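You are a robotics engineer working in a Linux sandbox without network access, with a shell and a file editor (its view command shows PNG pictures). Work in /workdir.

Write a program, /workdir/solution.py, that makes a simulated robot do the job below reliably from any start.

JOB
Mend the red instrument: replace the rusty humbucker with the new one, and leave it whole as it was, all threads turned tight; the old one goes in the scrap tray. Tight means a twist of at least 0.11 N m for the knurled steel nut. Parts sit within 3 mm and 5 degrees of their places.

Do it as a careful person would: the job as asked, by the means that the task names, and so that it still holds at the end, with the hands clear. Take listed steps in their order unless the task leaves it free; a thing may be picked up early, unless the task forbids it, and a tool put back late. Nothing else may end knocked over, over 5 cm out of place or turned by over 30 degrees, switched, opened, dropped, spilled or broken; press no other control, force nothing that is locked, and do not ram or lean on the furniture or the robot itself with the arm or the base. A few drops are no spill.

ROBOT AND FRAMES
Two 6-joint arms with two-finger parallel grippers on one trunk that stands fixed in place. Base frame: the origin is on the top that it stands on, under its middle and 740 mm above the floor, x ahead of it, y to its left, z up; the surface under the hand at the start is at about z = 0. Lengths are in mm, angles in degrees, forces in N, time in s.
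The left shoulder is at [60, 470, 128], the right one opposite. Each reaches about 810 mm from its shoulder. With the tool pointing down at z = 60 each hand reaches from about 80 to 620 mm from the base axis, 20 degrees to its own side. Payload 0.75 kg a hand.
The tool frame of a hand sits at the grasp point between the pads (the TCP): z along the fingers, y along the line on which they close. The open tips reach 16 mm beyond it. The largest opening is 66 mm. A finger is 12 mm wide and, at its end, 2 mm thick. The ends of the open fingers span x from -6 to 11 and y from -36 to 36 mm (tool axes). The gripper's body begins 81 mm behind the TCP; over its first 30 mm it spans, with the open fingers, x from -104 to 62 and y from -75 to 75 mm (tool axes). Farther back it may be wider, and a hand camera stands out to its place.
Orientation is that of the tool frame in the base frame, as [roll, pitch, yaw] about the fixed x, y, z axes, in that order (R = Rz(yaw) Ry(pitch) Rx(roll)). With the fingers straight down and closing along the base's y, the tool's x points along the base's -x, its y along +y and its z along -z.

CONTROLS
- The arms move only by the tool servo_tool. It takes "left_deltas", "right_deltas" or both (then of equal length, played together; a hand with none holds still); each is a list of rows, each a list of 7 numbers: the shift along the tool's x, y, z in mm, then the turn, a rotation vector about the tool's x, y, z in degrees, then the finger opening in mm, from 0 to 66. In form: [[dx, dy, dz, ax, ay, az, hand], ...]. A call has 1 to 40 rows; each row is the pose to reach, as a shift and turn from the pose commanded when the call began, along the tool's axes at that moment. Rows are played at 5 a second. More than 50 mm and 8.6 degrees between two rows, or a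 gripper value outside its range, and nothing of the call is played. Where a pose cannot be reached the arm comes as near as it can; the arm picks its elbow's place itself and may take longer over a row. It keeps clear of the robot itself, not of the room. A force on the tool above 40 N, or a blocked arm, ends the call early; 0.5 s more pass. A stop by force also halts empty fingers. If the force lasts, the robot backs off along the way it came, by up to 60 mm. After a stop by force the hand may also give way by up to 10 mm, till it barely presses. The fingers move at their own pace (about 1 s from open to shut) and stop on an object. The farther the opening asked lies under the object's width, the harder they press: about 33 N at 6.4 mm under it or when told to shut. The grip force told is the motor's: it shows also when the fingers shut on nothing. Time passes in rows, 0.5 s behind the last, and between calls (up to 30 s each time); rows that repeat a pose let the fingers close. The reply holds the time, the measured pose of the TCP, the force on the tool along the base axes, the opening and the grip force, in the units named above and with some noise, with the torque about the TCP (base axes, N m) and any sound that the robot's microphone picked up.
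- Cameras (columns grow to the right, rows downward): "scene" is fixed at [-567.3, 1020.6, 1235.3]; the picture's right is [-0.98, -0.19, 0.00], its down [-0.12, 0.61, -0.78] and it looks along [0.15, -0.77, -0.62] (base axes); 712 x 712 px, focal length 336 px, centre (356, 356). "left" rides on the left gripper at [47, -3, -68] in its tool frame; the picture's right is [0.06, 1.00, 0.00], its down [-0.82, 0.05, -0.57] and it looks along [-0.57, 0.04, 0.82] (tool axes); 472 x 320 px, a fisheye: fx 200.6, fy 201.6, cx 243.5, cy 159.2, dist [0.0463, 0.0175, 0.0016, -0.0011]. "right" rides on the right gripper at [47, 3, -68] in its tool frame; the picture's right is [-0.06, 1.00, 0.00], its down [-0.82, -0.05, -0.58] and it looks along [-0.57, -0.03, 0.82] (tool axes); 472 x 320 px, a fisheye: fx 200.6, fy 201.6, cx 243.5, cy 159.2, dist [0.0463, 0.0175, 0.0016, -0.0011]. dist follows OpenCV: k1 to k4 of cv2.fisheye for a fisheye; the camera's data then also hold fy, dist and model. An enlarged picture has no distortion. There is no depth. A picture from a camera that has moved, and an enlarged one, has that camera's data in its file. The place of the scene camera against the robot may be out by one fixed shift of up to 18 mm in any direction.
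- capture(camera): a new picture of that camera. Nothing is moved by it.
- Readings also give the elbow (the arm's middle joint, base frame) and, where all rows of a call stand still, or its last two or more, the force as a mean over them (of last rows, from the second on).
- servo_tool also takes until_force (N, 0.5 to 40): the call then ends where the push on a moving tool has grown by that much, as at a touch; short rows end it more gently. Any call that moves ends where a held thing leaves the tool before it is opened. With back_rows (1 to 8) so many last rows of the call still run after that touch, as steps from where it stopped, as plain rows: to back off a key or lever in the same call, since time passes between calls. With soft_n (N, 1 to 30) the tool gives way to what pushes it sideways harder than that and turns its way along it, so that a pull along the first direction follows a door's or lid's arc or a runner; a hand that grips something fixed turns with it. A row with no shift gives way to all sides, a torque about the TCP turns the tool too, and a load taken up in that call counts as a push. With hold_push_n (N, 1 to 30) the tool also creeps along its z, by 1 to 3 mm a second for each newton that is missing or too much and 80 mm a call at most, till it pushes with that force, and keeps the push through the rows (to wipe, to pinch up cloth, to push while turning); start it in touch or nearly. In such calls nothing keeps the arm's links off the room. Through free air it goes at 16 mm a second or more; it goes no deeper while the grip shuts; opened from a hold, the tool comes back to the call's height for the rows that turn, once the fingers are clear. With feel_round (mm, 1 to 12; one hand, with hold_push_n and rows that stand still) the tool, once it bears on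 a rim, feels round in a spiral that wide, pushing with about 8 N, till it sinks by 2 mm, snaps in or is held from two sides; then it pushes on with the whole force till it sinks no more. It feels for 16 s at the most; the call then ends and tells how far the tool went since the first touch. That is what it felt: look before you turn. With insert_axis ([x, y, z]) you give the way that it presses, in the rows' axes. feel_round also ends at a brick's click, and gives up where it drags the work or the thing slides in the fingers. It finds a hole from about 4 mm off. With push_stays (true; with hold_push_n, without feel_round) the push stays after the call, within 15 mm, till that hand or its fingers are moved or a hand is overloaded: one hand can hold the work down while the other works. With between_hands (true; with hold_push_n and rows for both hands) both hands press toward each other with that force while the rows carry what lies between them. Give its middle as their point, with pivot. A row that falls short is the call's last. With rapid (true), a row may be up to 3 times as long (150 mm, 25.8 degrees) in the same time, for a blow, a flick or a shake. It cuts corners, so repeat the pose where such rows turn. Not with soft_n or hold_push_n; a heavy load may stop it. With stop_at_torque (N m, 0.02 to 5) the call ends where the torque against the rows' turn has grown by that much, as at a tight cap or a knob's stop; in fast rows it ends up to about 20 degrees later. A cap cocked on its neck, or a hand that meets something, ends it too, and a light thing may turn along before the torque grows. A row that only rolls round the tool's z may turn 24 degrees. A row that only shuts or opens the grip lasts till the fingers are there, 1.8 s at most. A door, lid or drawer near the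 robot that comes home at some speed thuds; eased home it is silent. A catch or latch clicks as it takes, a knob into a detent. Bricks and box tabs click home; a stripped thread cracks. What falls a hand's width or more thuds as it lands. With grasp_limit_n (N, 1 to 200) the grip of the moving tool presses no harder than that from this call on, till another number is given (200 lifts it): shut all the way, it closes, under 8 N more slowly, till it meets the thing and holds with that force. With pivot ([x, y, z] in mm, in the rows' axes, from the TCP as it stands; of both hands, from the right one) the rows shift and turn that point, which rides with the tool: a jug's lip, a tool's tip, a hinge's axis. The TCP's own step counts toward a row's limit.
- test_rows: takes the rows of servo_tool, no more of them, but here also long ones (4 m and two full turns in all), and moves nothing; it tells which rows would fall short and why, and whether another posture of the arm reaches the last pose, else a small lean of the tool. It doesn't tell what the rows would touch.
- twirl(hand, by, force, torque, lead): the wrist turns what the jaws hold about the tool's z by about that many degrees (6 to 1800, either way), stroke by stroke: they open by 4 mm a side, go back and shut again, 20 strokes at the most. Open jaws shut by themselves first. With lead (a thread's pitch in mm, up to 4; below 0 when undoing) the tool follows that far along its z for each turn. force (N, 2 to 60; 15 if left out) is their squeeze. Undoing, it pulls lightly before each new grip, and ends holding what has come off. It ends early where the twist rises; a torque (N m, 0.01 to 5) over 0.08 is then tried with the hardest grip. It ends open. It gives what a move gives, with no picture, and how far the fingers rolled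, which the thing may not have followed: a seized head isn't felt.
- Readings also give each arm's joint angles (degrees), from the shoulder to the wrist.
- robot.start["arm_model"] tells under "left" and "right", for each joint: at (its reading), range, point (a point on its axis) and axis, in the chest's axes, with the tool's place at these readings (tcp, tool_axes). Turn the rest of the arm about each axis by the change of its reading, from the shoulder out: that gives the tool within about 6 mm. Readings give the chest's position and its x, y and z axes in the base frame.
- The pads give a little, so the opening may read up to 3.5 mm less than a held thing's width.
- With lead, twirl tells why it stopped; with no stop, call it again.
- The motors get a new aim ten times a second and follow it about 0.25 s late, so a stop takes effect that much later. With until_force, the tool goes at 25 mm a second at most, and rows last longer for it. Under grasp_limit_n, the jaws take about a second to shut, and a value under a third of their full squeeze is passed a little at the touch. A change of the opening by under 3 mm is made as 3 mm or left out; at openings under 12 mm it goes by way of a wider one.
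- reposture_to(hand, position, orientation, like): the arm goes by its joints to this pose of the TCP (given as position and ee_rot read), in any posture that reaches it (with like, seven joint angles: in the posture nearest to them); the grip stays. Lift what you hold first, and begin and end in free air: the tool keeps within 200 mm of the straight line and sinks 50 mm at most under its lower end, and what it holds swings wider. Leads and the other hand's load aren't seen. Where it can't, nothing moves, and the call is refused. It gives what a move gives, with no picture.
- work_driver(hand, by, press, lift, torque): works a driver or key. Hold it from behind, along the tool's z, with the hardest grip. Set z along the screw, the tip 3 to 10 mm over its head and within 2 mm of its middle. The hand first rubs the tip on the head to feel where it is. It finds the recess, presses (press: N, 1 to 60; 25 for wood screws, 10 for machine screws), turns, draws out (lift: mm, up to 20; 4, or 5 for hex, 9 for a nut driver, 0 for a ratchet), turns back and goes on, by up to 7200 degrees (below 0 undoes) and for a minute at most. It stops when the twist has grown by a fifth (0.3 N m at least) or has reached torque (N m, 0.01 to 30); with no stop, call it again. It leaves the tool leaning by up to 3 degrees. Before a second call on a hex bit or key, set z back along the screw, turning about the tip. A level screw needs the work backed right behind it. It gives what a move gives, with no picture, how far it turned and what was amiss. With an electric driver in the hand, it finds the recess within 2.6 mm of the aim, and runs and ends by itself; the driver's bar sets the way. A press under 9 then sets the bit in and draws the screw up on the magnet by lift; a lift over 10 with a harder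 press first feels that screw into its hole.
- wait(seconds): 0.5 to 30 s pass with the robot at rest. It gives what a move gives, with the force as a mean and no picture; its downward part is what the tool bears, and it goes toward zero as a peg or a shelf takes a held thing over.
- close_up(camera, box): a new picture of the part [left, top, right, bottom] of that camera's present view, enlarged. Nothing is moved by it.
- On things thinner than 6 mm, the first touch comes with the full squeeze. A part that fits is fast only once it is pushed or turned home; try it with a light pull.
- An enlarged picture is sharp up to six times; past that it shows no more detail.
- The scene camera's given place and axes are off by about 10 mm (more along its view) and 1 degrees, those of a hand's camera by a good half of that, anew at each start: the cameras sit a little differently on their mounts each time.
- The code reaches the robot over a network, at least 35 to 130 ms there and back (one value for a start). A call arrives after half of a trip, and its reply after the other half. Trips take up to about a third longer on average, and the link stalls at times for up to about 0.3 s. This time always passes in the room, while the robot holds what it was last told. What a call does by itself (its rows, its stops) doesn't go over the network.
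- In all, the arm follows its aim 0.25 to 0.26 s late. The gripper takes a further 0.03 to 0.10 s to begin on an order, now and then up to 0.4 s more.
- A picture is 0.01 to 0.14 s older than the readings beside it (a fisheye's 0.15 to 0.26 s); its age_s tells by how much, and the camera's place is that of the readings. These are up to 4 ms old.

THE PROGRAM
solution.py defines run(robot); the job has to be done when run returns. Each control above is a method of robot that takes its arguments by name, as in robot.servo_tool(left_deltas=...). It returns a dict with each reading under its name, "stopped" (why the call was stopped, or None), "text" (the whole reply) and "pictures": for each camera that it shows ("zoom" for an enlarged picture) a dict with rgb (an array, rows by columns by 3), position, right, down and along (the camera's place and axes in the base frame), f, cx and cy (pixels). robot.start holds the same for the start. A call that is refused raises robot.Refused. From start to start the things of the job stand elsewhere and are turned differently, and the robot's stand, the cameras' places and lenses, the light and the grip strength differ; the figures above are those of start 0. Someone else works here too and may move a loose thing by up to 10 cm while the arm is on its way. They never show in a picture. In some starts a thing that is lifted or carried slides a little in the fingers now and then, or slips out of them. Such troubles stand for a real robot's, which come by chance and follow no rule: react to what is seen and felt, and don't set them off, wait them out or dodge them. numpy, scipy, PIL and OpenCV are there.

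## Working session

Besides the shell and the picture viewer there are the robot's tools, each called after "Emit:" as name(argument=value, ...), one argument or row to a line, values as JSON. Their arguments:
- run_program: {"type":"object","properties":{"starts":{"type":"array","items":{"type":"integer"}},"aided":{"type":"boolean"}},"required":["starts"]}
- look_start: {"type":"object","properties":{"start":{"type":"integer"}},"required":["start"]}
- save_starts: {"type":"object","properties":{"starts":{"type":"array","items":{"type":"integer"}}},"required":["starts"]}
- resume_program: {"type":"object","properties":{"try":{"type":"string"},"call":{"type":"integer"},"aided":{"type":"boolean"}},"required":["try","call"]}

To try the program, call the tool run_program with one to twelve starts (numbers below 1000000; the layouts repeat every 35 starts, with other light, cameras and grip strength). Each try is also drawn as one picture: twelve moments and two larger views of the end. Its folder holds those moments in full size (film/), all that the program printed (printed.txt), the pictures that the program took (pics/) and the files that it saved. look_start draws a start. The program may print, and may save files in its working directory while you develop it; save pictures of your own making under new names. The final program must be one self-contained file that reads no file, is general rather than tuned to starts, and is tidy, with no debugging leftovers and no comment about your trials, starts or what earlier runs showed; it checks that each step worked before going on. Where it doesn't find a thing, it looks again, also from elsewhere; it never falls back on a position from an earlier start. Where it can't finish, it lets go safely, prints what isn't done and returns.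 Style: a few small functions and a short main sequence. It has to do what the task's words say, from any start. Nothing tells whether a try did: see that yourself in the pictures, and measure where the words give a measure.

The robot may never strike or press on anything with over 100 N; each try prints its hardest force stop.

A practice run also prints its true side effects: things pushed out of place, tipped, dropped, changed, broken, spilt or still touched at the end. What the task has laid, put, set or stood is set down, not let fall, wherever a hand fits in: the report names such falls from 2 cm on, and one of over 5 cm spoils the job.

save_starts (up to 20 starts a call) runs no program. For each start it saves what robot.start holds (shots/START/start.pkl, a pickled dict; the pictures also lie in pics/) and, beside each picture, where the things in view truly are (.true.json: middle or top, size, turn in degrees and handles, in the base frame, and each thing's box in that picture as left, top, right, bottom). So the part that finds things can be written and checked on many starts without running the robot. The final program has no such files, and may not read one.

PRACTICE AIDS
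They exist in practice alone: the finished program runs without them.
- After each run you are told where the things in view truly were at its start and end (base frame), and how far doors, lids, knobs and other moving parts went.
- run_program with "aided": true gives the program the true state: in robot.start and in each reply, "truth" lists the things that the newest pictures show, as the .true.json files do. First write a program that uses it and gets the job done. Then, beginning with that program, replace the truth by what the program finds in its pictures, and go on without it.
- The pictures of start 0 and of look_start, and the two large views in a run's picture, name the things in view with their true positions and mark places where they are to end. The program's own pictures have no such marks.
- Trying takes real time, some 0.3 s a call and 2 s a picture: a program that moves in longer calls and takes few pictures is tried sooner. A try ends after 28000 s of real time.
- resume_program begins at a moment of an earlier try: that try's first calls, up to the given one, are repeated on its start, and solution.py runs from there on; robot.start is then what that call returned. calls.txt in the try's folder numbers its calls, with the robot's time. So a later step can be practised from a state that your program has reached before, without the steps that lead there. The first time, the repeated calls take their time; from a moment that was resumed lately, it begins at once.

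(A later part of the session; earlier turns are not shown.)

View /workdir/m.png

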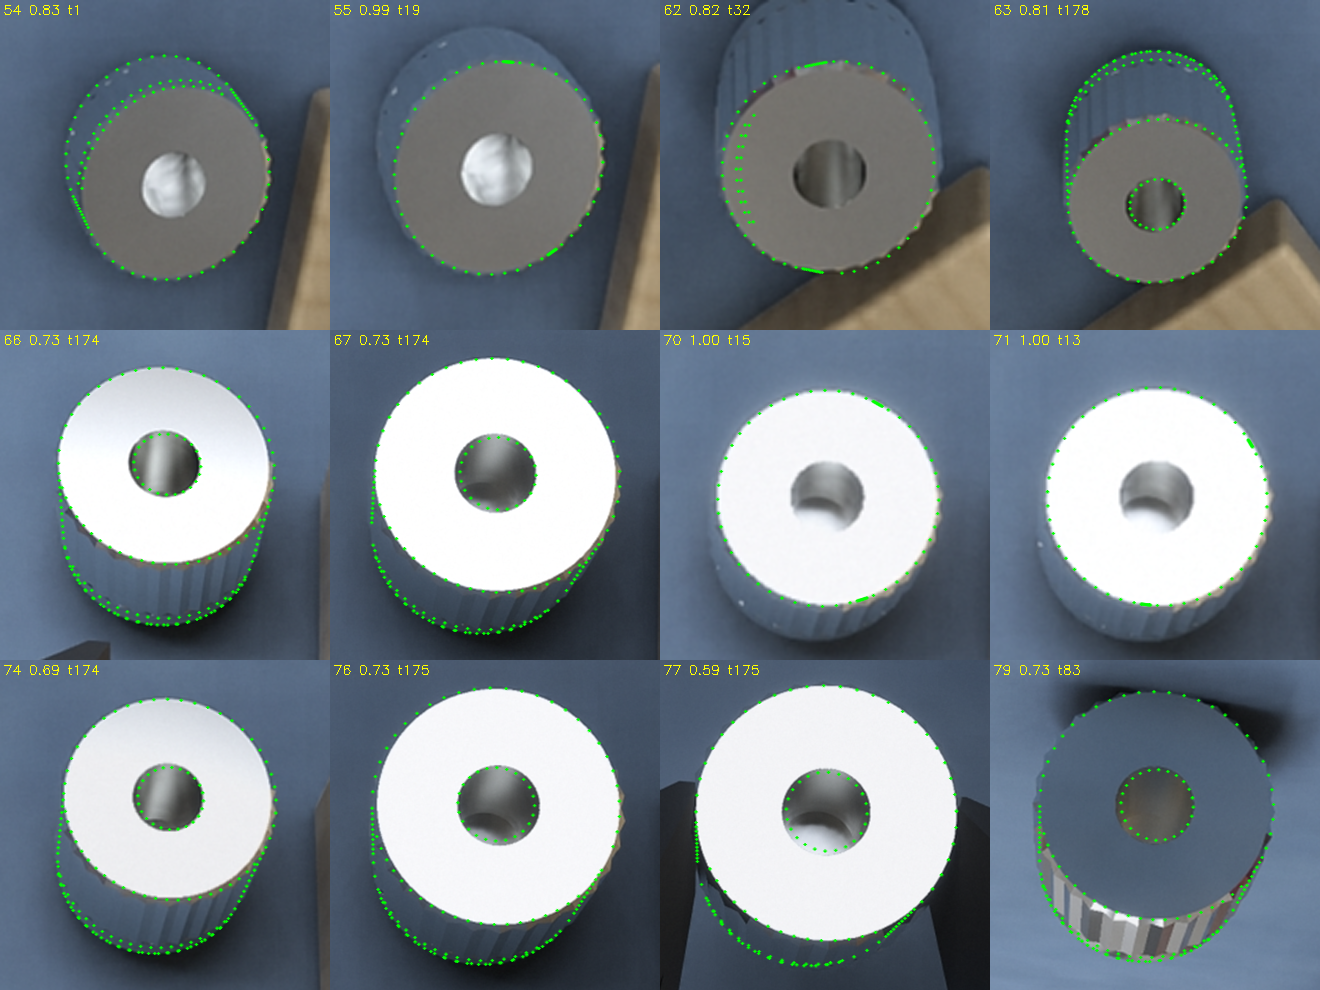

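```bash
cd /workdir; ls; wc -l dev/*.py; cat dev/a_geo.py
```

```text
__pycache__
b1.py
b2.py
b3.py
b4.py
b5.py
ba1.pkl
ba2.pkl
ba3.pkl
bf.py
build.sh
dev
dev_043b
dev_046
dev_049
ed.py
f1.pkl
f1.py
f1init.pkl
fitlib.py
geo.py
j1.py
j2.py
j3.py
k1.py
k2.py
k3.py
k4.py
l2.py
lay.py
lm.py
m.png
m2.png
mock.py
mont.py
o.py
p1.pkl
p1.py
p2.pkl
p2.py
p2m.py
p3.pkl
p3.py
p4.pkl
p4.py
p5.py
p6.py
p7.py
p8.pkl
p8.py
pfit.py
pics
pl.py
pr.sh
q1.py
q10.py
q11.py
q12.py
q13.py
q14.py
q15.py
q2.py
q3.py
q4.py
q5.py
q6.py
q7.py
q8.py
q9.py
r1.pkl
r1.py
res.py
rp.py
runs
s1.py
sh.py
shots
sm.sh
solution.py
st.sh
start0
t5.py
top.py
tr.py
u1.pkl
u1.py
   340 dev/a_geo.py
   349 dev/b_hand.py
   247 dev/b_hand_old.py
   184 dev/c_model.py
    26 dev/c_model_old.py
   130 dev/d_find.py
   538 dev/e_job.py
    40 dev/t1.py
    59 dev/t10.py
   115 dev/t11.py
    27 dev/t12.py
    39 dev/t2.py
    77 dev/t3.py
   115 dev/t4.py
   153 dev/t5.py
    13 dev/t6.py
    34 dev/t7.py
    44 dev/t8.py
    42 dev/t9.py
    65 dev/x0.py
   135 dev/z_debug.py
  2772 total
"""Replace the rusty humbucker of the red guitar body with the new one.

The arms' readings are off by millimetres and degrees, so every fine step is
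aimed by fitting known outlines (fingers, plate, body, parts) to hand-camera
pictures. Poses are 4x4 matrices; lengths are mm and angles degrees.
"""
from contextlib import suppress
from dataclasses import dataclass, replace
from itertools import product
from typing import NamedTuple

import cv2
import numpy as np
from numpy.linalg import inv, norm
from scipy.ndimage import gaussian_filter1d
from scipy.spatial.transform import Rotation


class Failed(Exception):
    """A step that could not be completed."""


class Lost(Failed):
    """A loose part is not where it should be, or has left the fingers."""


class Blocked(Failed):
    """A hand has met something on its way."""


# ---------------------------------------------------------------- geometry

def pose(R=np.eye(3), p=(0, 0, 0)):
    M = np.eye(4)
    M[:3, :3], M[:3, 3] = R, p
    return M


def shift(x=0.0, y=0.0, z=0.0):
    return pose(p=(x, y, z))


def spin(x=0.0, y=0.0, z=0.0):
    return pose(Rotation.from_rotvec((x, y, z), degrees=True).as_matrix())


def rotvec(M):
    return Rotation.from_matrix(M[:3, :3]).as_rotvec(degrees=True)


def apply(M, X):
    return np.asarray(X, float) @ M[:3, :3].T + M[:3, 3]


def unit(v):
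    return v / (norm(v, axis=-1, keepdims=True) + 1e-12)


def nudge(x, pivot):
    """The motion that turns by x[3:] about pivot and then shifts by x[:3]."""
    return shift(*(pivot + x[:3])) @ spin(*x[3:]) @ shift(*-pivot)


def offset(A, B):
    """Shift and turn, along the common frame's axes, that lead from pose A to pose B."""
    return np.r_[B[:3, 3] - A[:3, 3], rotvec(B @ inv(A))]


def moved(A, x):
    return nudge(np.asarray(x, float), A[:3, 3]) @ A


def heading(M):
    return np.degrees(np.arctan2(M[1, 1], M[0, 1])) - 90


def swing(a, b):
    """The least turn that takes direction a to direction b, as a rotation vector."""
    axis = np.cross(a, b)
    return unit(axis) * np.degrees(np.arctan2(norm(axis), np.dot(a, b)))


def wrap(angle, period=360):
    return (angle + period / 2) % period - period / 2


def ramp(v, zero, one):
    return np.clip((v - zero) / (one - zero), 0, 1)


def down(point, yaw=0.0):
    """Tool pose with the fingers straight down; at yaw 0 the camera looks along +x."""
    return shift(*point) @ spin(z=yaw) @ spin(y=180)


# ---------------------------------------------------------------- fitting outlines to pictures

def camera_pose(pic):
    axes = np.c_[pic["right"], pic["down"], pic["along"]]
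    return pose(Rotation.from_matrix(axes).as_matrix(), pic["position"])


def pixels(lens, v):
    """Where points, given in the camera's frame, lie in its picture."""
    if "dist" not in lens:
        return v[..., :2] / np.maximum(v[..., 2:], 1) * lens["f"] + (lens["cx"], lens["cy"])
    angle = np.arctan2(norm(v[..., :2], axis=-1), v[..., 2])[..., None]
    bent = angle * np.polyval([*lens["dist"][::-1], 1], angle ** 2)
    return unit(v[..., :2]) * bent * (lens["f"], lens["fy"]) + (lens["cx"], lens["cy"])


class View:
    """A picture with the pose of its camera and a mask of what the hand hides."""

    def __init__(self, pic, camera):
        self.lens, self.camera = pic, camera
        self.rgb = pic["rgb"].astype(np.float32)
        self.hidden = np.zeros(self.rgb.shape[:2], np.uint8)

    def project(self, X):
        return pixels(self.lens, apply(inv(self.camera), X))

    def hide(self, X, margin=4):
        hull = cv2.convexHull(self.project(X).clip(-9999, 9999).astype(np.int32))
        cv2.fillConvexPoly(self.hidden, hull, 1)
        cv2.polylines(self.hidden, [hull], True, 1, 2 * margin)

    def shows(self, X):
        uv = self.project(X)
        inside = ((uv > 3) & (uv < np.array(self.hidden.shape[::-1]) - 4)).all(-1)
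        inside &= apply(inv(self.camera), X)[..., 2] > 20
        u, v = np.moveaxis(np.where(inside[..., None], uv, 0).astype(int), -1, 0)
        return inside & (self.hidden[v, u] == 0)

    def colours(self, X):
        """Colours at a 2-D array of points; black where they are not shown."""
        rgb = cv2.remap(self.rgb, self.project(X).astype(np.float32), None, cv2.INTER_LINEAR)
        return rgb * self.shows(X)[..., None]


def colour_steps(rgb, uv, normal, reach, tone):
    """Offsets and weights of the four likeliest edges along each normal."""
    step = 0.5 if reach < 10 else 1.0
    s = np.arange(-reach - 4, reach + 4.01, step)
    line = (uv[:, None] + normal[:, None] * s[:, None]).astype(np.float32)
    side = (normal[:, None, ::-1] * (1, -1)).astype(np.float32)
    profile = sum(cv2.remap(rgb, line + k * side, None, cv2.INTER_LINEAR, borderMode=cv2.BORDER_REPLICATE)
                  for k in (-1, 0, 1)) / 3
    slope = norm(gaussian_filter1d(profile, 0.8 / step, axis=1, order=1), axis=2) / step
    m = int(3 / step)
    a, b, c = slope[:, m - 1:-m - 1], slope[:, m:-m], slope[:, m + 1:1 - m]
    weight = ((b > a) & (b >= c)) * ramp(b, 2, 8) * tone(profile[:, :-2 * m], profile[:, 2 * m:])
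    place = s[m:-m] + step * np.clip(0.5 * (a - c) / np.minimum(a - 2 * b + c, -1e-6), -0.5, 0.5)
    best = np.argsort(-weight * (1 + b / 200), 1)[:, :4]
    return np.take_along_axis(place, best, 1), np.take_along_axis(weight, best, 1)


def measure(views, model, M, pivot, reach):
    """Edges near the model's outline, and how they move with the model's pose."""
    found = [(np.zeros((0, 6)), np.zeros((0, 4)), np.zeros((0, 4)))]
    for view in views:
        for X, along, tone in model(apply(inv(M), view.camera[:3, 3]), view):
            X, along = apply(M, X), along @ M[:3, :3].T
            shown = view.shows(X)
            if not shown.any():
                continue
            X, along = X[shown], along[shown]
            v, uv = apply(inv(view.camera), X), view.project(X)
            normal = unit(view.project(X + 0.05 * along) - uv)[:, ::-1] * (-1, 1)
            g = np.c_[normal, -(normal * v[:, :2]).sum(1) / v[:, 2]] * view.lens["f"] / v[:, 2:]
            g = g @ view.camera[:3, :3].T
            found.append((np.c_[g, np.radians(np.cross(X - pivot, g))],
                          *colour_steps(view.rgb, uv, normal, reach, tone)))
    return [np.concatenate(part) for part in zip(*found)]


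class Match(NamedTuple):
    """A fitted pose, the share of the visible outline that lies on edges, and that outline's points."""
    pose: np.ndarray
    share: float = 0.0
    count: int = 0

    @property
    def evidence(self):
        """How far it stands out from a match by chance."""
        return (self.share - 0.45) * np.sqrt(self.count)


def fit(views, model, M, pivot, sigma, reach, least=30):
    """Adjust the model's pose M until its outline lies on the pictures' edges.

    model(eye, view) lists edges as (points, directions, tone), with the inside
    on their left; sigma is the doubt about M (shift, turn about pivot) and reach
    the first search range in pixels.
    """
    pivot, total = np.asarray(pivot, float), np.zeros(6)
    prior = np.diag(1 / np.square(sigma))
    rng = np.random.default_rng(0)
    for reach in [r for r in (80, 50, 25, 12, 5) if r <= reach] + [2]:
        J, place, weight = measure(views, model, nudge(total, pivot) @ M, pivot + total[:3], reach)
        if len(J) < least:
            return Match(M)
        spread = inv(prior + J.T @ J / len(J) / (reach / 4) ** 2)
        x = rng.multivariate_normal(np.zeros(6), spread, 40 if reach > 2 else 1)
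        x[0] = 0
        for width in np.geomspace(reach / 4, max(reach / 10, 0.4), 10):
            miss = place - (x @ J.T)[..., None]
            share = weight * np.exp(-0.5 * (miss / width) ** 2)
            support = share.sum(2) + 0.05
            share /= support[..., None] * (3 * width) ** 2
            pull = (share * miss).sum(2) @ J - (total + x) @ prior
            x += np.linalg.solve((J.T * share.sum(2)[:, None]) @ J + prior, pull[..., None])[..., 0]
        best = np.argmax(np.log(support).sum(1) / 9 - 0.5 * ((total + x) ** 2 @ prior).sum(1))
        total += x[best]
    close = abs(miss[best]) < np.maximum(1.2, 0.2 * norm(J[:, :3], axis=1, keepdims=True))
    return Match(nudge(total, pivot) @ M, (close & (weight > 0.2)).any(1).mean(), len(J))


def polyline(P, spacing, closed=True, trim=0.0):
    """Sample points and directions along a line through the points P."""
    P = np.asarray(P, float)
    X, along = [], []
    for a, b in zip(P, np.roll(P, -1, 0) if closed else P[1:]):
        d, length = unit(b - a), norm(b - a) - 2 * trim
        n = max(round(length / spacing), 1)
        X += [a + d * (trim + length * (k + 0.5) / n) for k in range(n)]
        along += [d] * n
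    return np.array(X), np.array(along)


def at_height(P, z):
    return np.c_[P, np.full(len(P), z)]


def circle(centre, radius, n=36):
    a = np.linspace(0, 2 * np.pi, n, endpoint=False)
    return centre + radius * np.c_[np.cos(a), np.sin(a), 0 * a], np.c_[-np.sin(a), np.cos(a), 0 * a]


def around(M, radius):
    """Eight poses in a level ring round the pose M."""
    return [shift(*step) @ M for step in circle(0, radius, 8)[0]]


def rectangle(x0, x1, y0, y1, z=0.0, spacing=2.0, trim=2.0):
    return polyline(at_height([(x0, y0), (x1, y0), (x1, y1), (x0, y1)], z), spacing, trim=trim)


def prism(rim, low, high, eye):
    """The silhouette of an upright prism as it is seen from above."""
    X, along = rim
    return np.c_[X[:, :2], np.where(np.cross(along, eye - X)[:, 2] < 0, low, high)], along


def facing(rim, eye):
    """The sides of an outline that face the eye."""
    X, along = rim
    keep = np.cross(along, unit(eye - X))[:, 2] < -0.1
    return X[keep], along[keep]


def in_sight(line, eye, corners):
    """The part of a line that a box does not hide from the eye."""
    X, along = line
    t = (np.array([corners.min(0), corners.max(0)])[:, None] - X) / (eye - X + 1e-9)
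    keep = np.maximum(t.min(0).max(1), 0) > t.max(0).min(1)
    return X[keep], along[keep]


def silhouette(points, eye):
    """The outline of a convex body as the eye sees it."""
    rays = points - eye
    ahead = unit(rays.mean(0))
    right = unit(np.cross(ahead, (0.1, 0.2, 1)))
    flat = rays @ np.c_[right, np.cross(right, ahead)] / (rays @ ahead)[:, None]
    X, along = polyline(points[cv2.convexHull(flat.astype(np.float32), returnPoints=False)[:, 0]], 1.3)
    even = np.diff(np.cumsum(norm(X - np.roll(X, 1, 0), axis=1)) // 1.1, prepend=-1) > 0
    return X[even], along[even]


def lathed(profile, n=48):
    """Points on a body of revolution with this profile of (radius, height)."""
    return np.concatenate([circle((0, 0, z), radius, n)[0] for radius, z in profile])


def box(x, y, z):
    return np.array([(a, b, c) for a in x for b in y for c in z], float)


# Tones: how well the colours inside and outside of an edge suit it.

def dark_tone(a, b):
    return ramp(a.max(-1), 95, 65) * ramp(b.max(-1) - a.max(-1), 8, 30)


def creamy(c):
    r, g, b = np.moveaxis(c + 1, -1, 0)
    return ramp(g / r, 0.8, 0.88) * ramp(g, 60, 90) * ramp(g / b, 0.9, 0.96)


def reddish(c):
    return ramp(c[..., 0] / (c[..., 1:].max(-1) + 8), 1.25, 1.7)


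def yellowish(c):
    r, g, b = np.moveaxis(c + 1, -1, 0)
    return ramp(b / g, 0.62, 0.45) * ramp(g / r, 0.55, 0.65)


def brownish(c):
    r, g, b = np.moveaxis(cv2.blur(c, (3, 3)) + 1, -1, 0)
    return ramp(abs(r / g - 1.6), 0.5, 0.35) * ramp(abs(g / b - 1.45), 0.4, 0.3) * ramp(g, 130, 105)


def yellow_tone(a, b):
    return ramp(yellowish(a) - yellowish(b), 0.1, 0.5)


def cream_tone(a, b):
    return creamy(a) * (0.3 + 0.7 * ramp(a[..., 1] - b[..., 1], 10, 40))


def silver_tone(a, b):
    return light_tone(a, b) * ramp(a[..., 1] / (a[..., 0] + 1), 0.8, 0.9)


def on_red_tone(a, b):
    return np.maximum(ramp(reddish(b) - reddish(a), 0.2, 0.6), 0.5 * ramp(b.min(-1) - a.max(-1), 20, 60))


def light_tone(a, b):
    return ramp(a[..., 1] - b[..., 1], 8, 30)


def shade_tone(a, b):
    return light_tone(b, a)


def any_tone(a, b):
    return np.ones(a.shape[:-1])
```

```bash
cd /workdir; cat dev/b_hand.py
```

```text
# ---------------------------------------------------------------- the hands

TIP = 16.0                                          # fingertips beyond the TCP
CLEAR = 120.0                                       # the fingertips' height for travel
FINGER = np.array([[11.74, 10.53, -4], [7.7, 1.47, 16.6], [7.84, -0.06, 16],
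                   [-1.97, -0.12, 15.9], [-9.25, 1.9, -4]])   # as the hand's camera sees it
KNUCKLE = box((-30, 17), (6, 80), (-38,))
FRICTION = np.array([0.11, 0.78, 0.42, 0.15, 0.22, 0.17])     # how far it holds each joint back
JOINTS = [0, 1, 3, 4, 5, 6]
SURE = 3.2                                          # so much evidence does not come by chance


def both_sides(points, gap):
    points = points + (0, gap / 2, 0)
    return points, (points * (1, -1, 1))[::-1]


def fingers_model(eye, view):
    return [(*polyline(line, 0.8, closed=False, trim=0.6), dark_tone) for line in both_sides(FINGER, view.gap)]


def hand_shape(gap):
    """Points on the fingers' flanks and on the gripper's body, in the tool frame."""
    flank = [box((-2 - 0.37 * h, 7.8 + 0.19 * h), (0, 2 + 0.44 * h), (TIP - h,)) for h in range(0, 80, 4)]
    return np.concatenate([*both_sides(np.concatenate(flank), gap), box((-104, -20, 62), (-75, 0, 75), (-81,))])


class Arm:
    """One arm, with the sag and friction of its joints allowed for."""

    part = held = None                                         # what it holds, and where in the tool frame

    def __init__(self, robot, side):
        self.robot, self.side, self.team = robot, side, [self]
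        start = robot.start
        arm = start["arm_model"][side]
        chest = pose(np.array(start["chest axes"]).T, start["chest position"])
        self.tool = chest @ pose(Rotation.from_matrix(np.array(arm["tool_axes"]).T).as_matrix(), arm["tcp"])
        axes = unit(np.array(arm["axis"])[JOINTS]) @ chest[:3, :3].T
        self.sense = np.r_[np.ones(5), -np.sign(axes[5] @ self.tool[:3, 2])]    # both wrists undo as they count up
        self.axes, self.rest = axes * self.sense[:, None], np.array(arm["at"])[JOINTS] * self.sense
        self.limits = np.array(arm["range"])[JOINTS]
        self.pivots = apply(chest, arm["point"])[JOINTS]
        self.note(start)
        self.error = np.zeros(6)                               # true pose minus reading
        self.doubt = 1.0                                       # about that: 0 just after a fix, 1 with none
        self.aim, self.opening = self.read, 66.0               # as commanded last
        self.sag = np.array([0, -0.5, 0, 0, 0, 0.0])           # how far weight holds each joint back
        self.friction, self.tuned_at = FRICTION, np.full(6, np.inf)

    def note(self, reply):
        self.readings = {name.removeprefix(self.side + "_"): value for name, value in reply.items()}
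        turn = Rotation.from_euler("xyz", self.readings["ee_rot"], degrees=True)
        self.read = pose(turn.as_matrix(), self.readings["position"])
        self.joints = np.array(self.readings["joint angles"])[JOINTS] * self.sense
        self.gap = self.readings["finger_gap"]

    def call(self, control, **arguments):
        reply = control(**arguments)
        for arm in self.team:
            arm.note(reply)
        return reply

    @property
    def pose(self):
        return moved(self.read, self.error)

    def reading_for(self, goal):
        return pose(spin(*-self.error[3:])[:3, :3] @ goal[:3, :3], goal[:3, 3] - self.error[:3])

    def forward(self, q):
        """Tool pose and Jacobian at the joint angles q."""
        M, axes, pivots = np.eye(4), [], []
        for axis, pivot, angle in zip(self.axes, self.pivots, q - self.rest):
            axes.append(M[:3, :3] @ axis)
            pivots.append(apply(M, pivot))
            M = M @ nudge(np.r_[0, 0, 0, axis * angle], pivot)
        M = M @ self.tool
        return M, np.r_[np.radians(np.cross(axes, M[:3, 3] - pivots)).T, np.transpose(axes)]

    def solve(self, read, q=None, margin=0.0):
        """Joint angles that give this reading, or None where it is out of reach."""
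        q = np.array(self.joints if q is None else q, float)
        for _ in range(40):
            M, J = self.forward(q)
            step = np.linalg.lstsq(J, offset(M, read), rcond=1e-6)[0]
            q += step / max(1, abs(step).max() / 12)
            if abs(step).max() < 1e-3:
                q[5] = wrap(q[5])
                return q if ((q > self.limits[:, 0] + margin) & (q < self.limits[:, 1] - margin)).all() else None
        return None

    def rows(self, aims):
        return {f"{self.side}_deltas": [[*map(float, (*M[:3, 3], *rotvec(M), self.opening))]
                                        for M in inv(self.aim) @ np.array(aims)]}

    def can_reach(self, goal):
        """Whether the arm gets to the goal from above, clear of the robot's own body."""
        way = [self.reading_for(M) for M in (shift(x=-8) @ raised(goal), goal @ shift(z=-60), goal @ shift(z=4))]
        if any(self.solve(M, margin=6) is None for M in way):
            return False
        return "every row is in reach" in self.robot.test_rows(**self.rows(way))["text"]

    def play(self, aims, opening=None, **options):
        """Command these poses, one a row; returns the reply."""
        self.opening = self.opening if opening is None else opening
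        before, way = self.read, offset(self.aim, aims[0])
        n = int(max(norm(way[:3]) / 40, norm(way[3:]) / 7)) + 1
        lead_in = [moved(self.aim, way * k / n) for k in range(1, n)]
        reply = self.call(self.robot.servo_tool, **self.rows(lead_in + aims), **options)
        self.aim, way = aims[-1], offset(before, self.read)
        self.doubt = min(1.0, self.doubt + norm(way[:3]) / 300 + norm(way[3:]) / 900)
        short = "out of reach" in reply["text"] and norm(offset(self.read, self.aim))
        if reply["stopped"] or short or "hold_push_n" in options:
            self.anchor()
        if self.part and self.gap < self.part.span(inv(self.held)) - 2.5:
            lost, self.part = self.part, None
            lost.pose = self.pose @ self.held
            raise Lost(f"the {lost.name} slipped out of the fingers")
        if short > 15:
            raise Blocked(f"the {self.side} hand fell short of its goal")
        if reply["stopped"] and not options:
            raise Blocked(f"the {self.side} hand met something on its way")
        return reply

    def strain(self):
        """The joint angles, and how far the command pulls at each joint beyond its weight."""
        q, aimed = self.solve(self.read), self.solve(self.aim)
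        return (self.joints, np.zeros(6)) if q is None or aimed is None else (q, aimed - q - self.sag)

    def relaxed(self):
        """A command that holds the arm where it is, with no joint about to slip."""
        q, strain = self.strain()
        return self.forward(q + self.sag + strain.clip(-0.3 * self.friction, 0.3 * self.friction))[0]

    def anchor(self):
        """Command afresh the pose that leaves the arm where it is, free of strain."""
        self.aim = self.forward(self.strain()[0] + self.sag)[0]
        angles = Rotation.from_matrix(self.aim[:3, :3]).as_euler("xyz", degrees=True)
        try:
            self.call(self.robot.reposture_to, hand=self.side, position=self.aim[:3, 3].tolist(),
                      orientation=angles.tolist(), like=self.readings["joint angles"])
        except self.robot.Refused:
            self.aim = self.read

    def tune(self):
        """In free air: swing each joint to and fro to learn its sag and friction in this posture."""
        self.anchor()
        q, sway, lags = self.solve(self.aim), (3 * FRICTION + 2) * (1, -1, 1, 1, 1, 1), []
        for steps in 2 * [(0.3, 0.6, 1, 1), (0.7, 0.4, 0, 0)]:
            self.play([self.forward(q + k * sway)[0] for k in steps])
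            lags.append(self.strain()[1] + self.sag)
        felt = (np.mean(lags[::2], 0) - np.mean(lags[1::2], 0)) / 2 * np.sign(sway)
        self.friction = np.clip((FRICTION + 2 * felt) / 3, 0.8 * FRICTION, 1.6 * FRICTION)
        self.sag, self.tuned_at = np.mean(lags, 0), q

    def move(self, goal, opening=None, pace=30.0, insist=False, **options):
        """One straight move; False if it ended at a touch."""
        target, friction = self.reading_for(goal), self.friction
        way = offset(self.read, target)
        (q0, strain), q1 = self.strain(), self.solve(target)
        near = self.solve(moved(target, -way * min(1, 8 / (norm(way) + 1e-9))), q1)
        if q1 is None or near is None:
            raise Blocked(f"the {self.side} hand cannot reach {goal[:3, 3].round()}")
        if abs(q1[5] - q0[5]) > 120:
            self.roll(q1[5])
            return self.move(goal, opening, pace, **options)
        sense = np.sign(q1 - near) * (abs(q1 - near) > friction / 4)
        lead = np.where(sense, sense * np.clip(sense * strain * insist, friction, 1.6 * friction),
                        strain.clip(-0.3 * friction, 0.3 * friction))
        end = self.forward(q1 + self.sag + lead)[0]
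        first = moved(self.read, offset(target, end)) if norm(way[:3]) < 60 else self.aim
        way = offset(first, end)
        n = int(np.ceil(max(norm(way[:3]) / pace, norm(way[3:]) / 6, 1)))
        aims = [moved(first, way * min(k / n, 1)) for k in range(n + 2)]
        for k in range(0, len(aims), 34):
            if self.play(aims[k:k + 34], opening, **options)["stopped"]:
                return False
        if not options:
            q = self.strain()[0]
            self.sag += 0.3 * (sense * (q - q0) > 2 * friction) * np.clip(q1 - q, -friction, friction)
        return True

    def feel(self, goal, force):
        """Move slowly toward the goal; False if something stands in the way, and not just friction."""
        stuck = 0
        for _ in range(6):
            before = self.pose
            if self.move(goal, pace=4, until_force=force + 4 * stuck):
                return True
            stuck = stuck + 1 if norm(offset(before, self.pose)[:3]) < 2 else 0
            if stuck == 2:
                break
        return False

    def reach(self, goal, within, point=(0, 0, TIP)):
        """Move gently to the goal, and then exactly."""
        def far():
            return norm(offset(self.pose, goal)[:3]) > 5
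        if far() and not self.feel(goal, 14) and far():
            raise Blocked(f"the {self.side} hand met something on its way")
        self.home_in(goal, within, point)

    def home_in(self, goal, within, point):
        """Correct until a point of the tool lies within (sideways, height) of its goal."""
        for _ in range(12):
            miss = offset(self.pose @ shift(*point), goal @ shift(*point))
            level = norm(miss[3:]) < 1.2
            if level and norm(miss[:2]) < within[0] and abs(miss[2]) < within[1]:
                return
            J = self.forward(self.joints)[1]
            J_point = J + np.r_[np.radians(np.cross(J[3:].T, self.pose[:3, :3] @ point)).T, 0 * J[3:]]
            across = abs(unit(J[:3, 0]) @ miss[:3])
            used = np.ones(6)
            if level and norm(miss) < 5:            # joints move in jerks: leave alone those that are right
                used[1] = abs(np.linalg.solve(J_point, miss)[1]) > 0.4
                if across < 0.5 * within[0]:
                    used[[0, 3, 5]] = 0
                elif norm(miss[:2]) ** 2 - across ** 2 < (0.5 * within[0]) ** 2 and abs(miss[2]) < within[1]:
                    used[[1, 2, 4]] = 0
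            weights = np.array([1, 1, 1, 0.3, 0.3, 0.3])
            dq = np.linalg.lstsq(J_point * used * weights[:, None], miss * weights, rcond=1e-6)[0]
            self.move(moved(self.pose, J @ dq), pace=4, insist=True)

    def travel(self, goal, opening=None):
        """Go to a pose by way of the free air over everything on the bench."""
        if norm(offset(self.pose, goal) * (1, 1, 0, 1, 1, 1)) > 20:
            self.rise()
            self.move(raised(goal), opening)
            if abs(self.joints - self.tuned_at)[1:3].max() > 30 and self.pose[0, 3] > 220:
                self.tune()
        self.move(goal, opening, pace=15)

    def rise(self):
        """Go straight up to the height for travel, or as far as the arm reaches."""
        for lift in np.arange(raised(self.pose)[2, 3] - self.pose[2, 3], 5, -8):
            if self.solve(self.reading_for(shift(z=lift) @ self.pose)) is not None:
                return self.move(shift(z=lift) @ self.pose, pace=15)

    def press(self, force, seconds=1.0, **options):
        """Bear down with this force."""
        return self.play([self.aim] * round(5 * seconds), hold_push_n=force, **options)

    def grip(self, opening):
        self.play([self.relaxed()] * 2, opening)
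        return self.gap

    def roll(self, to, rise=0.0):
        """Turn the last joint alone to this angle."""
        by, start = self.joints[5] - to, self.relaxed()
        n = max(int(np.ceil(abs(by) / 23)), 1)
        self.play([start @ shift(z=-rise * k / n) @ spin(z=by * k / n) for k in range(n + 1)])


def raised(M):
    """The tool pose M, lifted to the height for travel."""
    return shift(z=max(0.0, CLEAR - apply(M, (0, 0, TIP))[2])) @ M


class Hand(Arm):
    """An arm with its camera, by which it corrects its own pose and finds parts."""

    def __init__(self, robot, side):
        super().__init__(robot, side)
        self.lens = robot.start["pictures"][side]
        self.mount = inv(self.read) @ camera_pose(self.lens)   # the camera as the robot reports it
        self.eye = self.mount                                  # the camera as it really sits

    def picture(self, low, high, subject=None):
        """A sharp picture of this part of the view, with the fingers and their load masked."""
        pic = self.robot.close_up(camera=self.side, box=[int(v) for v in (*low, *high)])["pictures"]["zoom"]
        self.read = camera_pose(pic) @ inv(self.mount)
        view = View(pic, self.pose @ self.eye)
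        view.gap = self.gap
        for finger in both_sides(np.r_[FINGER, KNUCKLE], self.gap):
            view.hide(apply(self.pose, finger))
        if self.part and self.part is not subject:
            view.hide(apply(self.pose @ self.held, self.part.hull))
        return view

    def look(self, points, margin, subject=None):
        uv = pixels(self.lens, apply(inv(self.pose @ self.eye), points))
        size = np.array(self.lens["rgb"].shape[1::-1])
        middle = np.clip((uv.min(0) + uv.max(0)) / 2, 50, size - 50)
        half = np.minimum(np.minimum(middle, size - middle), np.clip(np.ptp(uv, axis=0).max() / 2 + margin, 30, 130))
        return self.picture(middle - half, middle + half, subject)

    def look_around(self):
        return [self.picture((left, 10), (left + 230, 240)) for left in (20, 225)]

    def calibrate(self):
        """Find how the camera really sits, from the fingers at two openings."""
        views = []
        for opening in (24.0, 66.0):
            self.grip(opening)
            views.append(self.look(apply(self.pose, np.concatenate(both_sides(FINGER, self.gap))), 30))
            views[-1].camera = self.mount
            views[-1].hidden[:] = 0
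        M, share, _ = fit(views, fingers_model, np.eye(4), self.mount[:3, 3], (6, 5, 6, 0.5, 0.5, 0.5), 80)
        if share > 0.7:
            self.eye = inv(M) @ self.mount
        return share > 0.7

    def fix(self, model, M, views=None):
        """Correct the hand's pose by pictures of a model that is known to stand at M."""
        views, tries = views or self.look_around(), []
        for doubt in sorted({min(self.doubt, 0.4), 1.0}):
            sigma = np.r_[[1 + 9 * doubt] * 3, [0.4 + 4 * doubt] * 3]
            tries.append(fit(views, model, M, self.pose[:3, 3], sigma, 12 + 70 * doubt, least=110))
            if tries[-1].share > 0.88:
                break
        seen, share, _ = max(tries, key=lambda found: found.share)
        if share > 0.68:
            correction = M @ inv(seen)
            self.error, self.doubt = offset(self.read, correction @ self.pose), 0.0
            for view in views:
                view.camera = correction @ view.camera
        return share > 0.68

    def match(self, part, guesses, doubt, tilt):
        """Fit a part to one picture from each of these poses."""
        hull = np.concatenate([apply(M, part.hull) for M in guesses])
        distance = norm(hull.mean(0) - (self.pose @ self.eye)[:3, 3])
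        view = self.look(hull, 8 + 400 * doubt / distance, part)
        sigma = (doubt, doubt, doubt, tilt, tilt, tilt if part.round else max(tilt, 1 + doubt))
        for M in guesses:
            yield part.fit(view, M, sigma, 12 + 3 * doubt * view.lens["f"] / distance)

    def see(self, part, M, doubt, tilt=3.0):
        """The pose of a part that lies within about doubt mm of M, or None."""
        [first] = self.match(part, [M], doubt, tilt)
        if first.evidence < SURE and doubt > 7:
            for other in self.match(part, around(M, 2 * doubt), doubt, tilt):
                if other.evidence > SURE:
                    return other.pose
        return first.pose if first.share > part.share else None

    def holds_askew(self):
        return norm(swing(self.held[:3, 2], inv(self.part.grasp)[:3, 2])) > 8

    def see_held(self, watcher=None):
        """Find again how the held part sits in the fingers."""
        for doubt, tilt in ((2, 3), (6, 12)):
            seen = (watcher or self).see(self.part, self.pose @ self.held, doubt, tilt)
            if seen is not None:
                self.held = inv(self.pose) @ seen
                return True
        return False
```

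```bash
cd /workdir; cat dev/c_model.py
```

```text
# ---------------------------------------------------------------- shapes of the instrument and its parts
# The instrument's frame has its origin on the bench under the humbucker, x toward
# the thumb rest and y toward the neck pocket. A loose part's origin is under its middle.

BODY_TOP, PLATE_TOP, BUSH_TOP, KNOB_SEAT, SHAFT_TOP = 50.0, 52.0, 61.0, 62.0, 73.2
PLATE = at_height([
    (94.0, -25.0), (94.9, -21.0), (94.4, -9.2), (91.9, 12.4), (89.5, 24.1), (87.2, 27.5), (80.0, 31.0),
    (66.7, 34.9), (55.1, 37.3), (45.3, 37.9), (-13.9, 38.1), (-37.5, 40.2), (-44.5, 44.1), (-52.8, 60.0),
    (-60.9, 86.4), (-66.9, 101.0), (-71.1, 105.1), (-80.9, 105.5), (-96.4, 102.8), (-107.6, 99.2),
    (-111.8, 95.2), (-117.2, 80.4), (-122.8, 59.4), (-126.3, 44.0), (-127.4, 34.3), (-127.4, 14.5),
    (-126.6, -15.0), (-125.6, -30.8), (-124.0, -36.5), (-119.5, -40.4), (-110.2, -43.7), (-100.4, -45.4),
    (-88.6, -45.8), (15.9, -46.2), (55.4, -45.6), (67.1, -44.5), (78.2, -40.0), (88.9, -31.2)], PLATE_TOP)
BODY = at_height([
    (-75, 139), (-104, 122), (-122, 94), (-131, 38), (-130, -44), (-145, -94), (-150, -150), (-144, -186),
    (-122, -230), (-102, -244), (54, -244), (100, -220), (131, -190), (138, -130), (130, -14), (120, 14),
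    (96, 34), (14, 50), (9, 99), (-31, 108)], BODY_TOP)
POSTS = np.array([(-89.0, 78.0), (-96.0, 28.0), (-100.0, -20.0)])
FITTINGS = [circle((*post, SHAFT_TOP), 5, 8)[0] for post in POSTS] + [
    rectangle(*sides, 66, trim=0)[0] for sides in (
        (-43, -23, -274, -228), (-127, -85, -77, -57), (85, 132, -112, -92),     # clamps
        (-40, 40, -178, -138), (-44, 44, -120, -74))]                            # bridge and its pickup
CAVITY = rectangle(-43.35, 43.35, -19.6, 19.4, BODY_TOP)
PICKUP_SEAT = shift(z=36)
PICKUP_RIM = rectangle(-34.8, 34.8, -18.8, 18.8, trim=5)
POLE_PITCH = 10.19
POLES = [circle((POLE_PITCH * (k - 2.5), y, 26.64), 2.56, 12) for k in range(6) for y in (-9.19, 9.19)]
POLES = [np.concatenate(part) for part in zip(*POLES)]
PICKUP_CASE = box((-35, 35), (-19, 19), (0, 26))
EARS = [box((35 * end, 43 * end), (-6, 6), (0, 12)) for end in (-1, 1)]
PICKUP_HULL = np.concatenate([PICKUP_CASE, *EARS])
NUT_HULL = lathed([(8.22, 0), (8.56, 0.34), (8.56, 7.66), (8.22, 8)])
KNOB_HULL = lathed([(10.35, 0), (10.13, 14.5), (8, 15.9), (5.5, 17), (3, 17.7)])
KNURL = np.concatenate([circle((0, 0, z), 10.15, 60)[0] for z in (2, 5, 8, 11)])
PLATE_RIM = polyline(PLATE, 2.0)
WINDOW = rectangle(-36.1, 36.1, -20.05, 20.05, PLATE_TOP, trim=4)
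REST_FOOT = rectangle(61.3, 71, -29, 24, PLATE_TOP, trim=4)


def plate_edges(eye):
    """The plate's rim, where the thumb rest does not hide it, and the foot of the thumb rest."""
    return [(*in_sight(PLATE_RIM, eye, box((59, 73), (-30, 25), (52, 67))), cream_tone),
            (*facing(REST_FOOT, eye), shade_tone)]


def plate_model(eye, view):
    return plate_edges(eye) + [(*circle((*post, PLATE_TOP), 5.23, 24), shade_tone) for post in POSTS]


def body_model(eye, view):
    """Bridge pickup, bridge and neck pocket."""
    return [(*rectangle(-34.1, 34.5, -115.4, -78.2, 60.3), silver_tone),
            (*rectangle(-39.9, 39.6, -177.5, -138.2, 53.3), silver_tone),
            (*polyline(at_height([(-30.1, 100), (-30.1, 46.6), (10, 46.6)], BODY_TOP), 2, False, 2), on_red_tone)]


def posts_model(eye, view):
    return [(*circle((*POSTS[2], BUSH_TOP), 2.95, 16), shade_tone),
            *[(*circle((*post, SHAFT_TOP), 2, 16), any_tone) for post in POSTS[:2]]]


def closed_model(eye, view):
    return body_model(eye, view) + plate_edges(eye) + [(*facing(WINDOW, eye), shade_tone)]


def open_model(eye, view):
    return body_model(eye, view) + posts_model(eye, view) + [(*CAVITY, any_tone)]


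def pickup_model(eye, view, tone):
    """The poles and the far rim, or, where these are turned away, the outlines of the case and its ears."""
    if unit(eye - (0, 0, 26))[2] < 0.25:
        return [(*silhouette(PICKUP_CASE, eye), any_tone),
                *[(*in_sight(silhouette(ear, eye), eye, PICKUP_CASE), any_tone) for ear in EARS]]
    X, along = prism(PICKUP_RIM, 0, 25.9, eye)
    return [(*POLES, tone), (X[X[:, 2] > 0], along[X[:, 2] > 0], any_tone)]


def new_model(eye, view):
    return pickup_model(eye, view, light_tone)


def rusty_model(eye, view):
    return pickup_model(eye, view, shade_tone)


def nut_model(eye, view):
    face = (0, 0, 8 * (eye[2] > 4))
    bore = circle(face, 5.0) if abs(unit(eye - face)[2]) > 0.2 else circle(face, 5.0, 0)
    return [(*silhouette(NUT_HULL, eye), shade_tone), (*bore, any_tone), (*facing(circle(face, 8.22, 48), eye), any_tone)]


def knob_model(eye, view):
    """The outline and the rims; from the side also the knurl, and from below the bore."""
    rims, sight = [(10.13, 14.5), (10.3, 12.4)] + [(10.35, 0)] * int(eye[2] < 0), unit(eye)
    knurl = KNURL[(KNURL[:, :2] @ sight[:2] > 7) & (sight[2] < 0.5)]
    return [(*silhouette(KNOB_HULL, eye), any_tone), (knurl, 0 * knurl + (0, 0, 1), any_tone),
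            (*circle((0, 0, 0), 3.2, 24 * (sight[2] < -0.15)), light_tone),
            *[(*facing(circle((0, 0, z), radius, 60), eye), any_tone) for radius, z in rims]]


def tray_model(eye, view):
    X, along = prism(rectangle(-65, 65, -65, 65, spacing=3, trim=12), 0, 30, eye)
    return [(X, along, yellow_tone)]


@dataclass(eq=False)
class Part:
    """A loose part: how it looks, how it is held, and where it was seen last."""
    name: str
    model: object                   # its edges, for fitting
    hull: np.ndarray                # points that enclose it
    likeness: object                # how much a colour speaks for it; None if no colour does
    turns: tuple                    # the turns about the upright that leave it looking the same
    tilts: tuple = ()               # how it may lie after a fall: (tilt, so many ways round)
    width: float = 0.0              # the opening that reads when it is held
    grasp: np.ndarray = None        # the tool's pose on it
    slide: float = 0.0              # how far along it the fingers may also take it
    other_grasps: tuple = ()        # for when it has fallen over
    share: float = 0.6              # so much of its outline must be seen
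    slack: float = 4.5              # so far above its seat it may seem to be when it is in
    seat: np.ndarray = None         # its place on the instrument
    pose: np.ndarray = None
    leads: tuple = ()               # the poses that earlier searches took it to have

    @property
    def round(self):
        return len(self.turns) > 4

    @property
    def top(self):
        return self.hull[:, 2].max()

    @property
    def middle(self):
        return (self.hull.min(0) + self.hull.max(0)) / 2

    @property
    def footprint(self):
        points = self.hull[:, :2].astype(np.float32)
        return cv2.convexHull(points)[:, 0] if np.ptp(self.hull[:, 2]) else points

    def span(self, grasp):
        """The opening that reads when it is held by this grasp."""
        return self.top - 0.6 if self.other_grasps and abs(grasp[2, 1]) > 0.7 else self.width

    def laid(self, M, place):
        """Its pose, turned as M is, with its middle over the place and its lowest point at that height."""
        low = np.r_[apply(M, self.middle)[:2], apply(M, self.hull)[:, 2].min()]
        return shift(*(place - low)) @ M

    def distance(self, A, B):
        """How far apart two of its poses lie on the map."""
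        return norm((apply(A, self.middle) - apply(B, self.middle))[:2])

    def fit(self, view, M, sigma, reach):
        """Its match near M in a view; a row of poles may have been matched one off."""
        best = fit([view], self.model, M, apply(M, self.middle), sigma, reach)
        for x in (POLE_PITCH, -POLE_PITCH) if self.slide else ():
            while 0.4 < best.share < 0.9:
                M = best.pose @ shift(x=x)
                other = fit([view], self.model, M, apply(M, self.middle), (1, 1, 2, 2, 2, 1), 12)
                if other.share < best.share + 0.03:
                    break
                best = other
        return best

    def outline(self):
        """The outline of its top, as it lies."""
        points = apply(self.pose, self.hull)
        return at_height(cv2.convexHull(points[:, :2].astype(np.float32))[:, 0], points[:, 2].max())


ANY_TURN = tuple(range(-180, 180, 30))
NEW = Part("new humbucker", new_model, PICKUP_HULL, None, (0, 180), ((25, 8), (90, 4), (180, 1)),
           37.4, down((0, 0, 17.5 + TIP)), 24,
           [shift(z=13) @ spin(x=roll) @ down((0, 0, depth + TIP)) for roll, depth in ((90, 8), (179, 4.5))])
RUSTY = replace(NEW, name="rusty humbucker", model=rusty_model, likeness=brownish)
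NUT = Part("nut", nut_model, NUT_HULL, None, ANY_TURN, ((25, 8), (90, 16)), 16.0, down((0, 0, 2 + TIP)), share=0.5, slack=2.2)
KNOB = Part("knob", knob_model, KNOB_HULL, None, ANY_TURN, ((25, 8), (90, 24), (180, 1)), 20.0, down((0, 0, 4 + TIP)))
TRAY = Part("scrap tray", tray_model, box((-65, 65), (-65, 65), (0, 30)), yellowish, (0, 90, 180, 270))
THUMB_REST = shift(65.5, 4, 56.5) @ spin(x=-30) @ down((0, 0, TIP), -90)
COVER = Part("scratch plate", plate_model, PLATE, creamy, (0,), ((12, 8),), 11.2, THUMB_REST)
```

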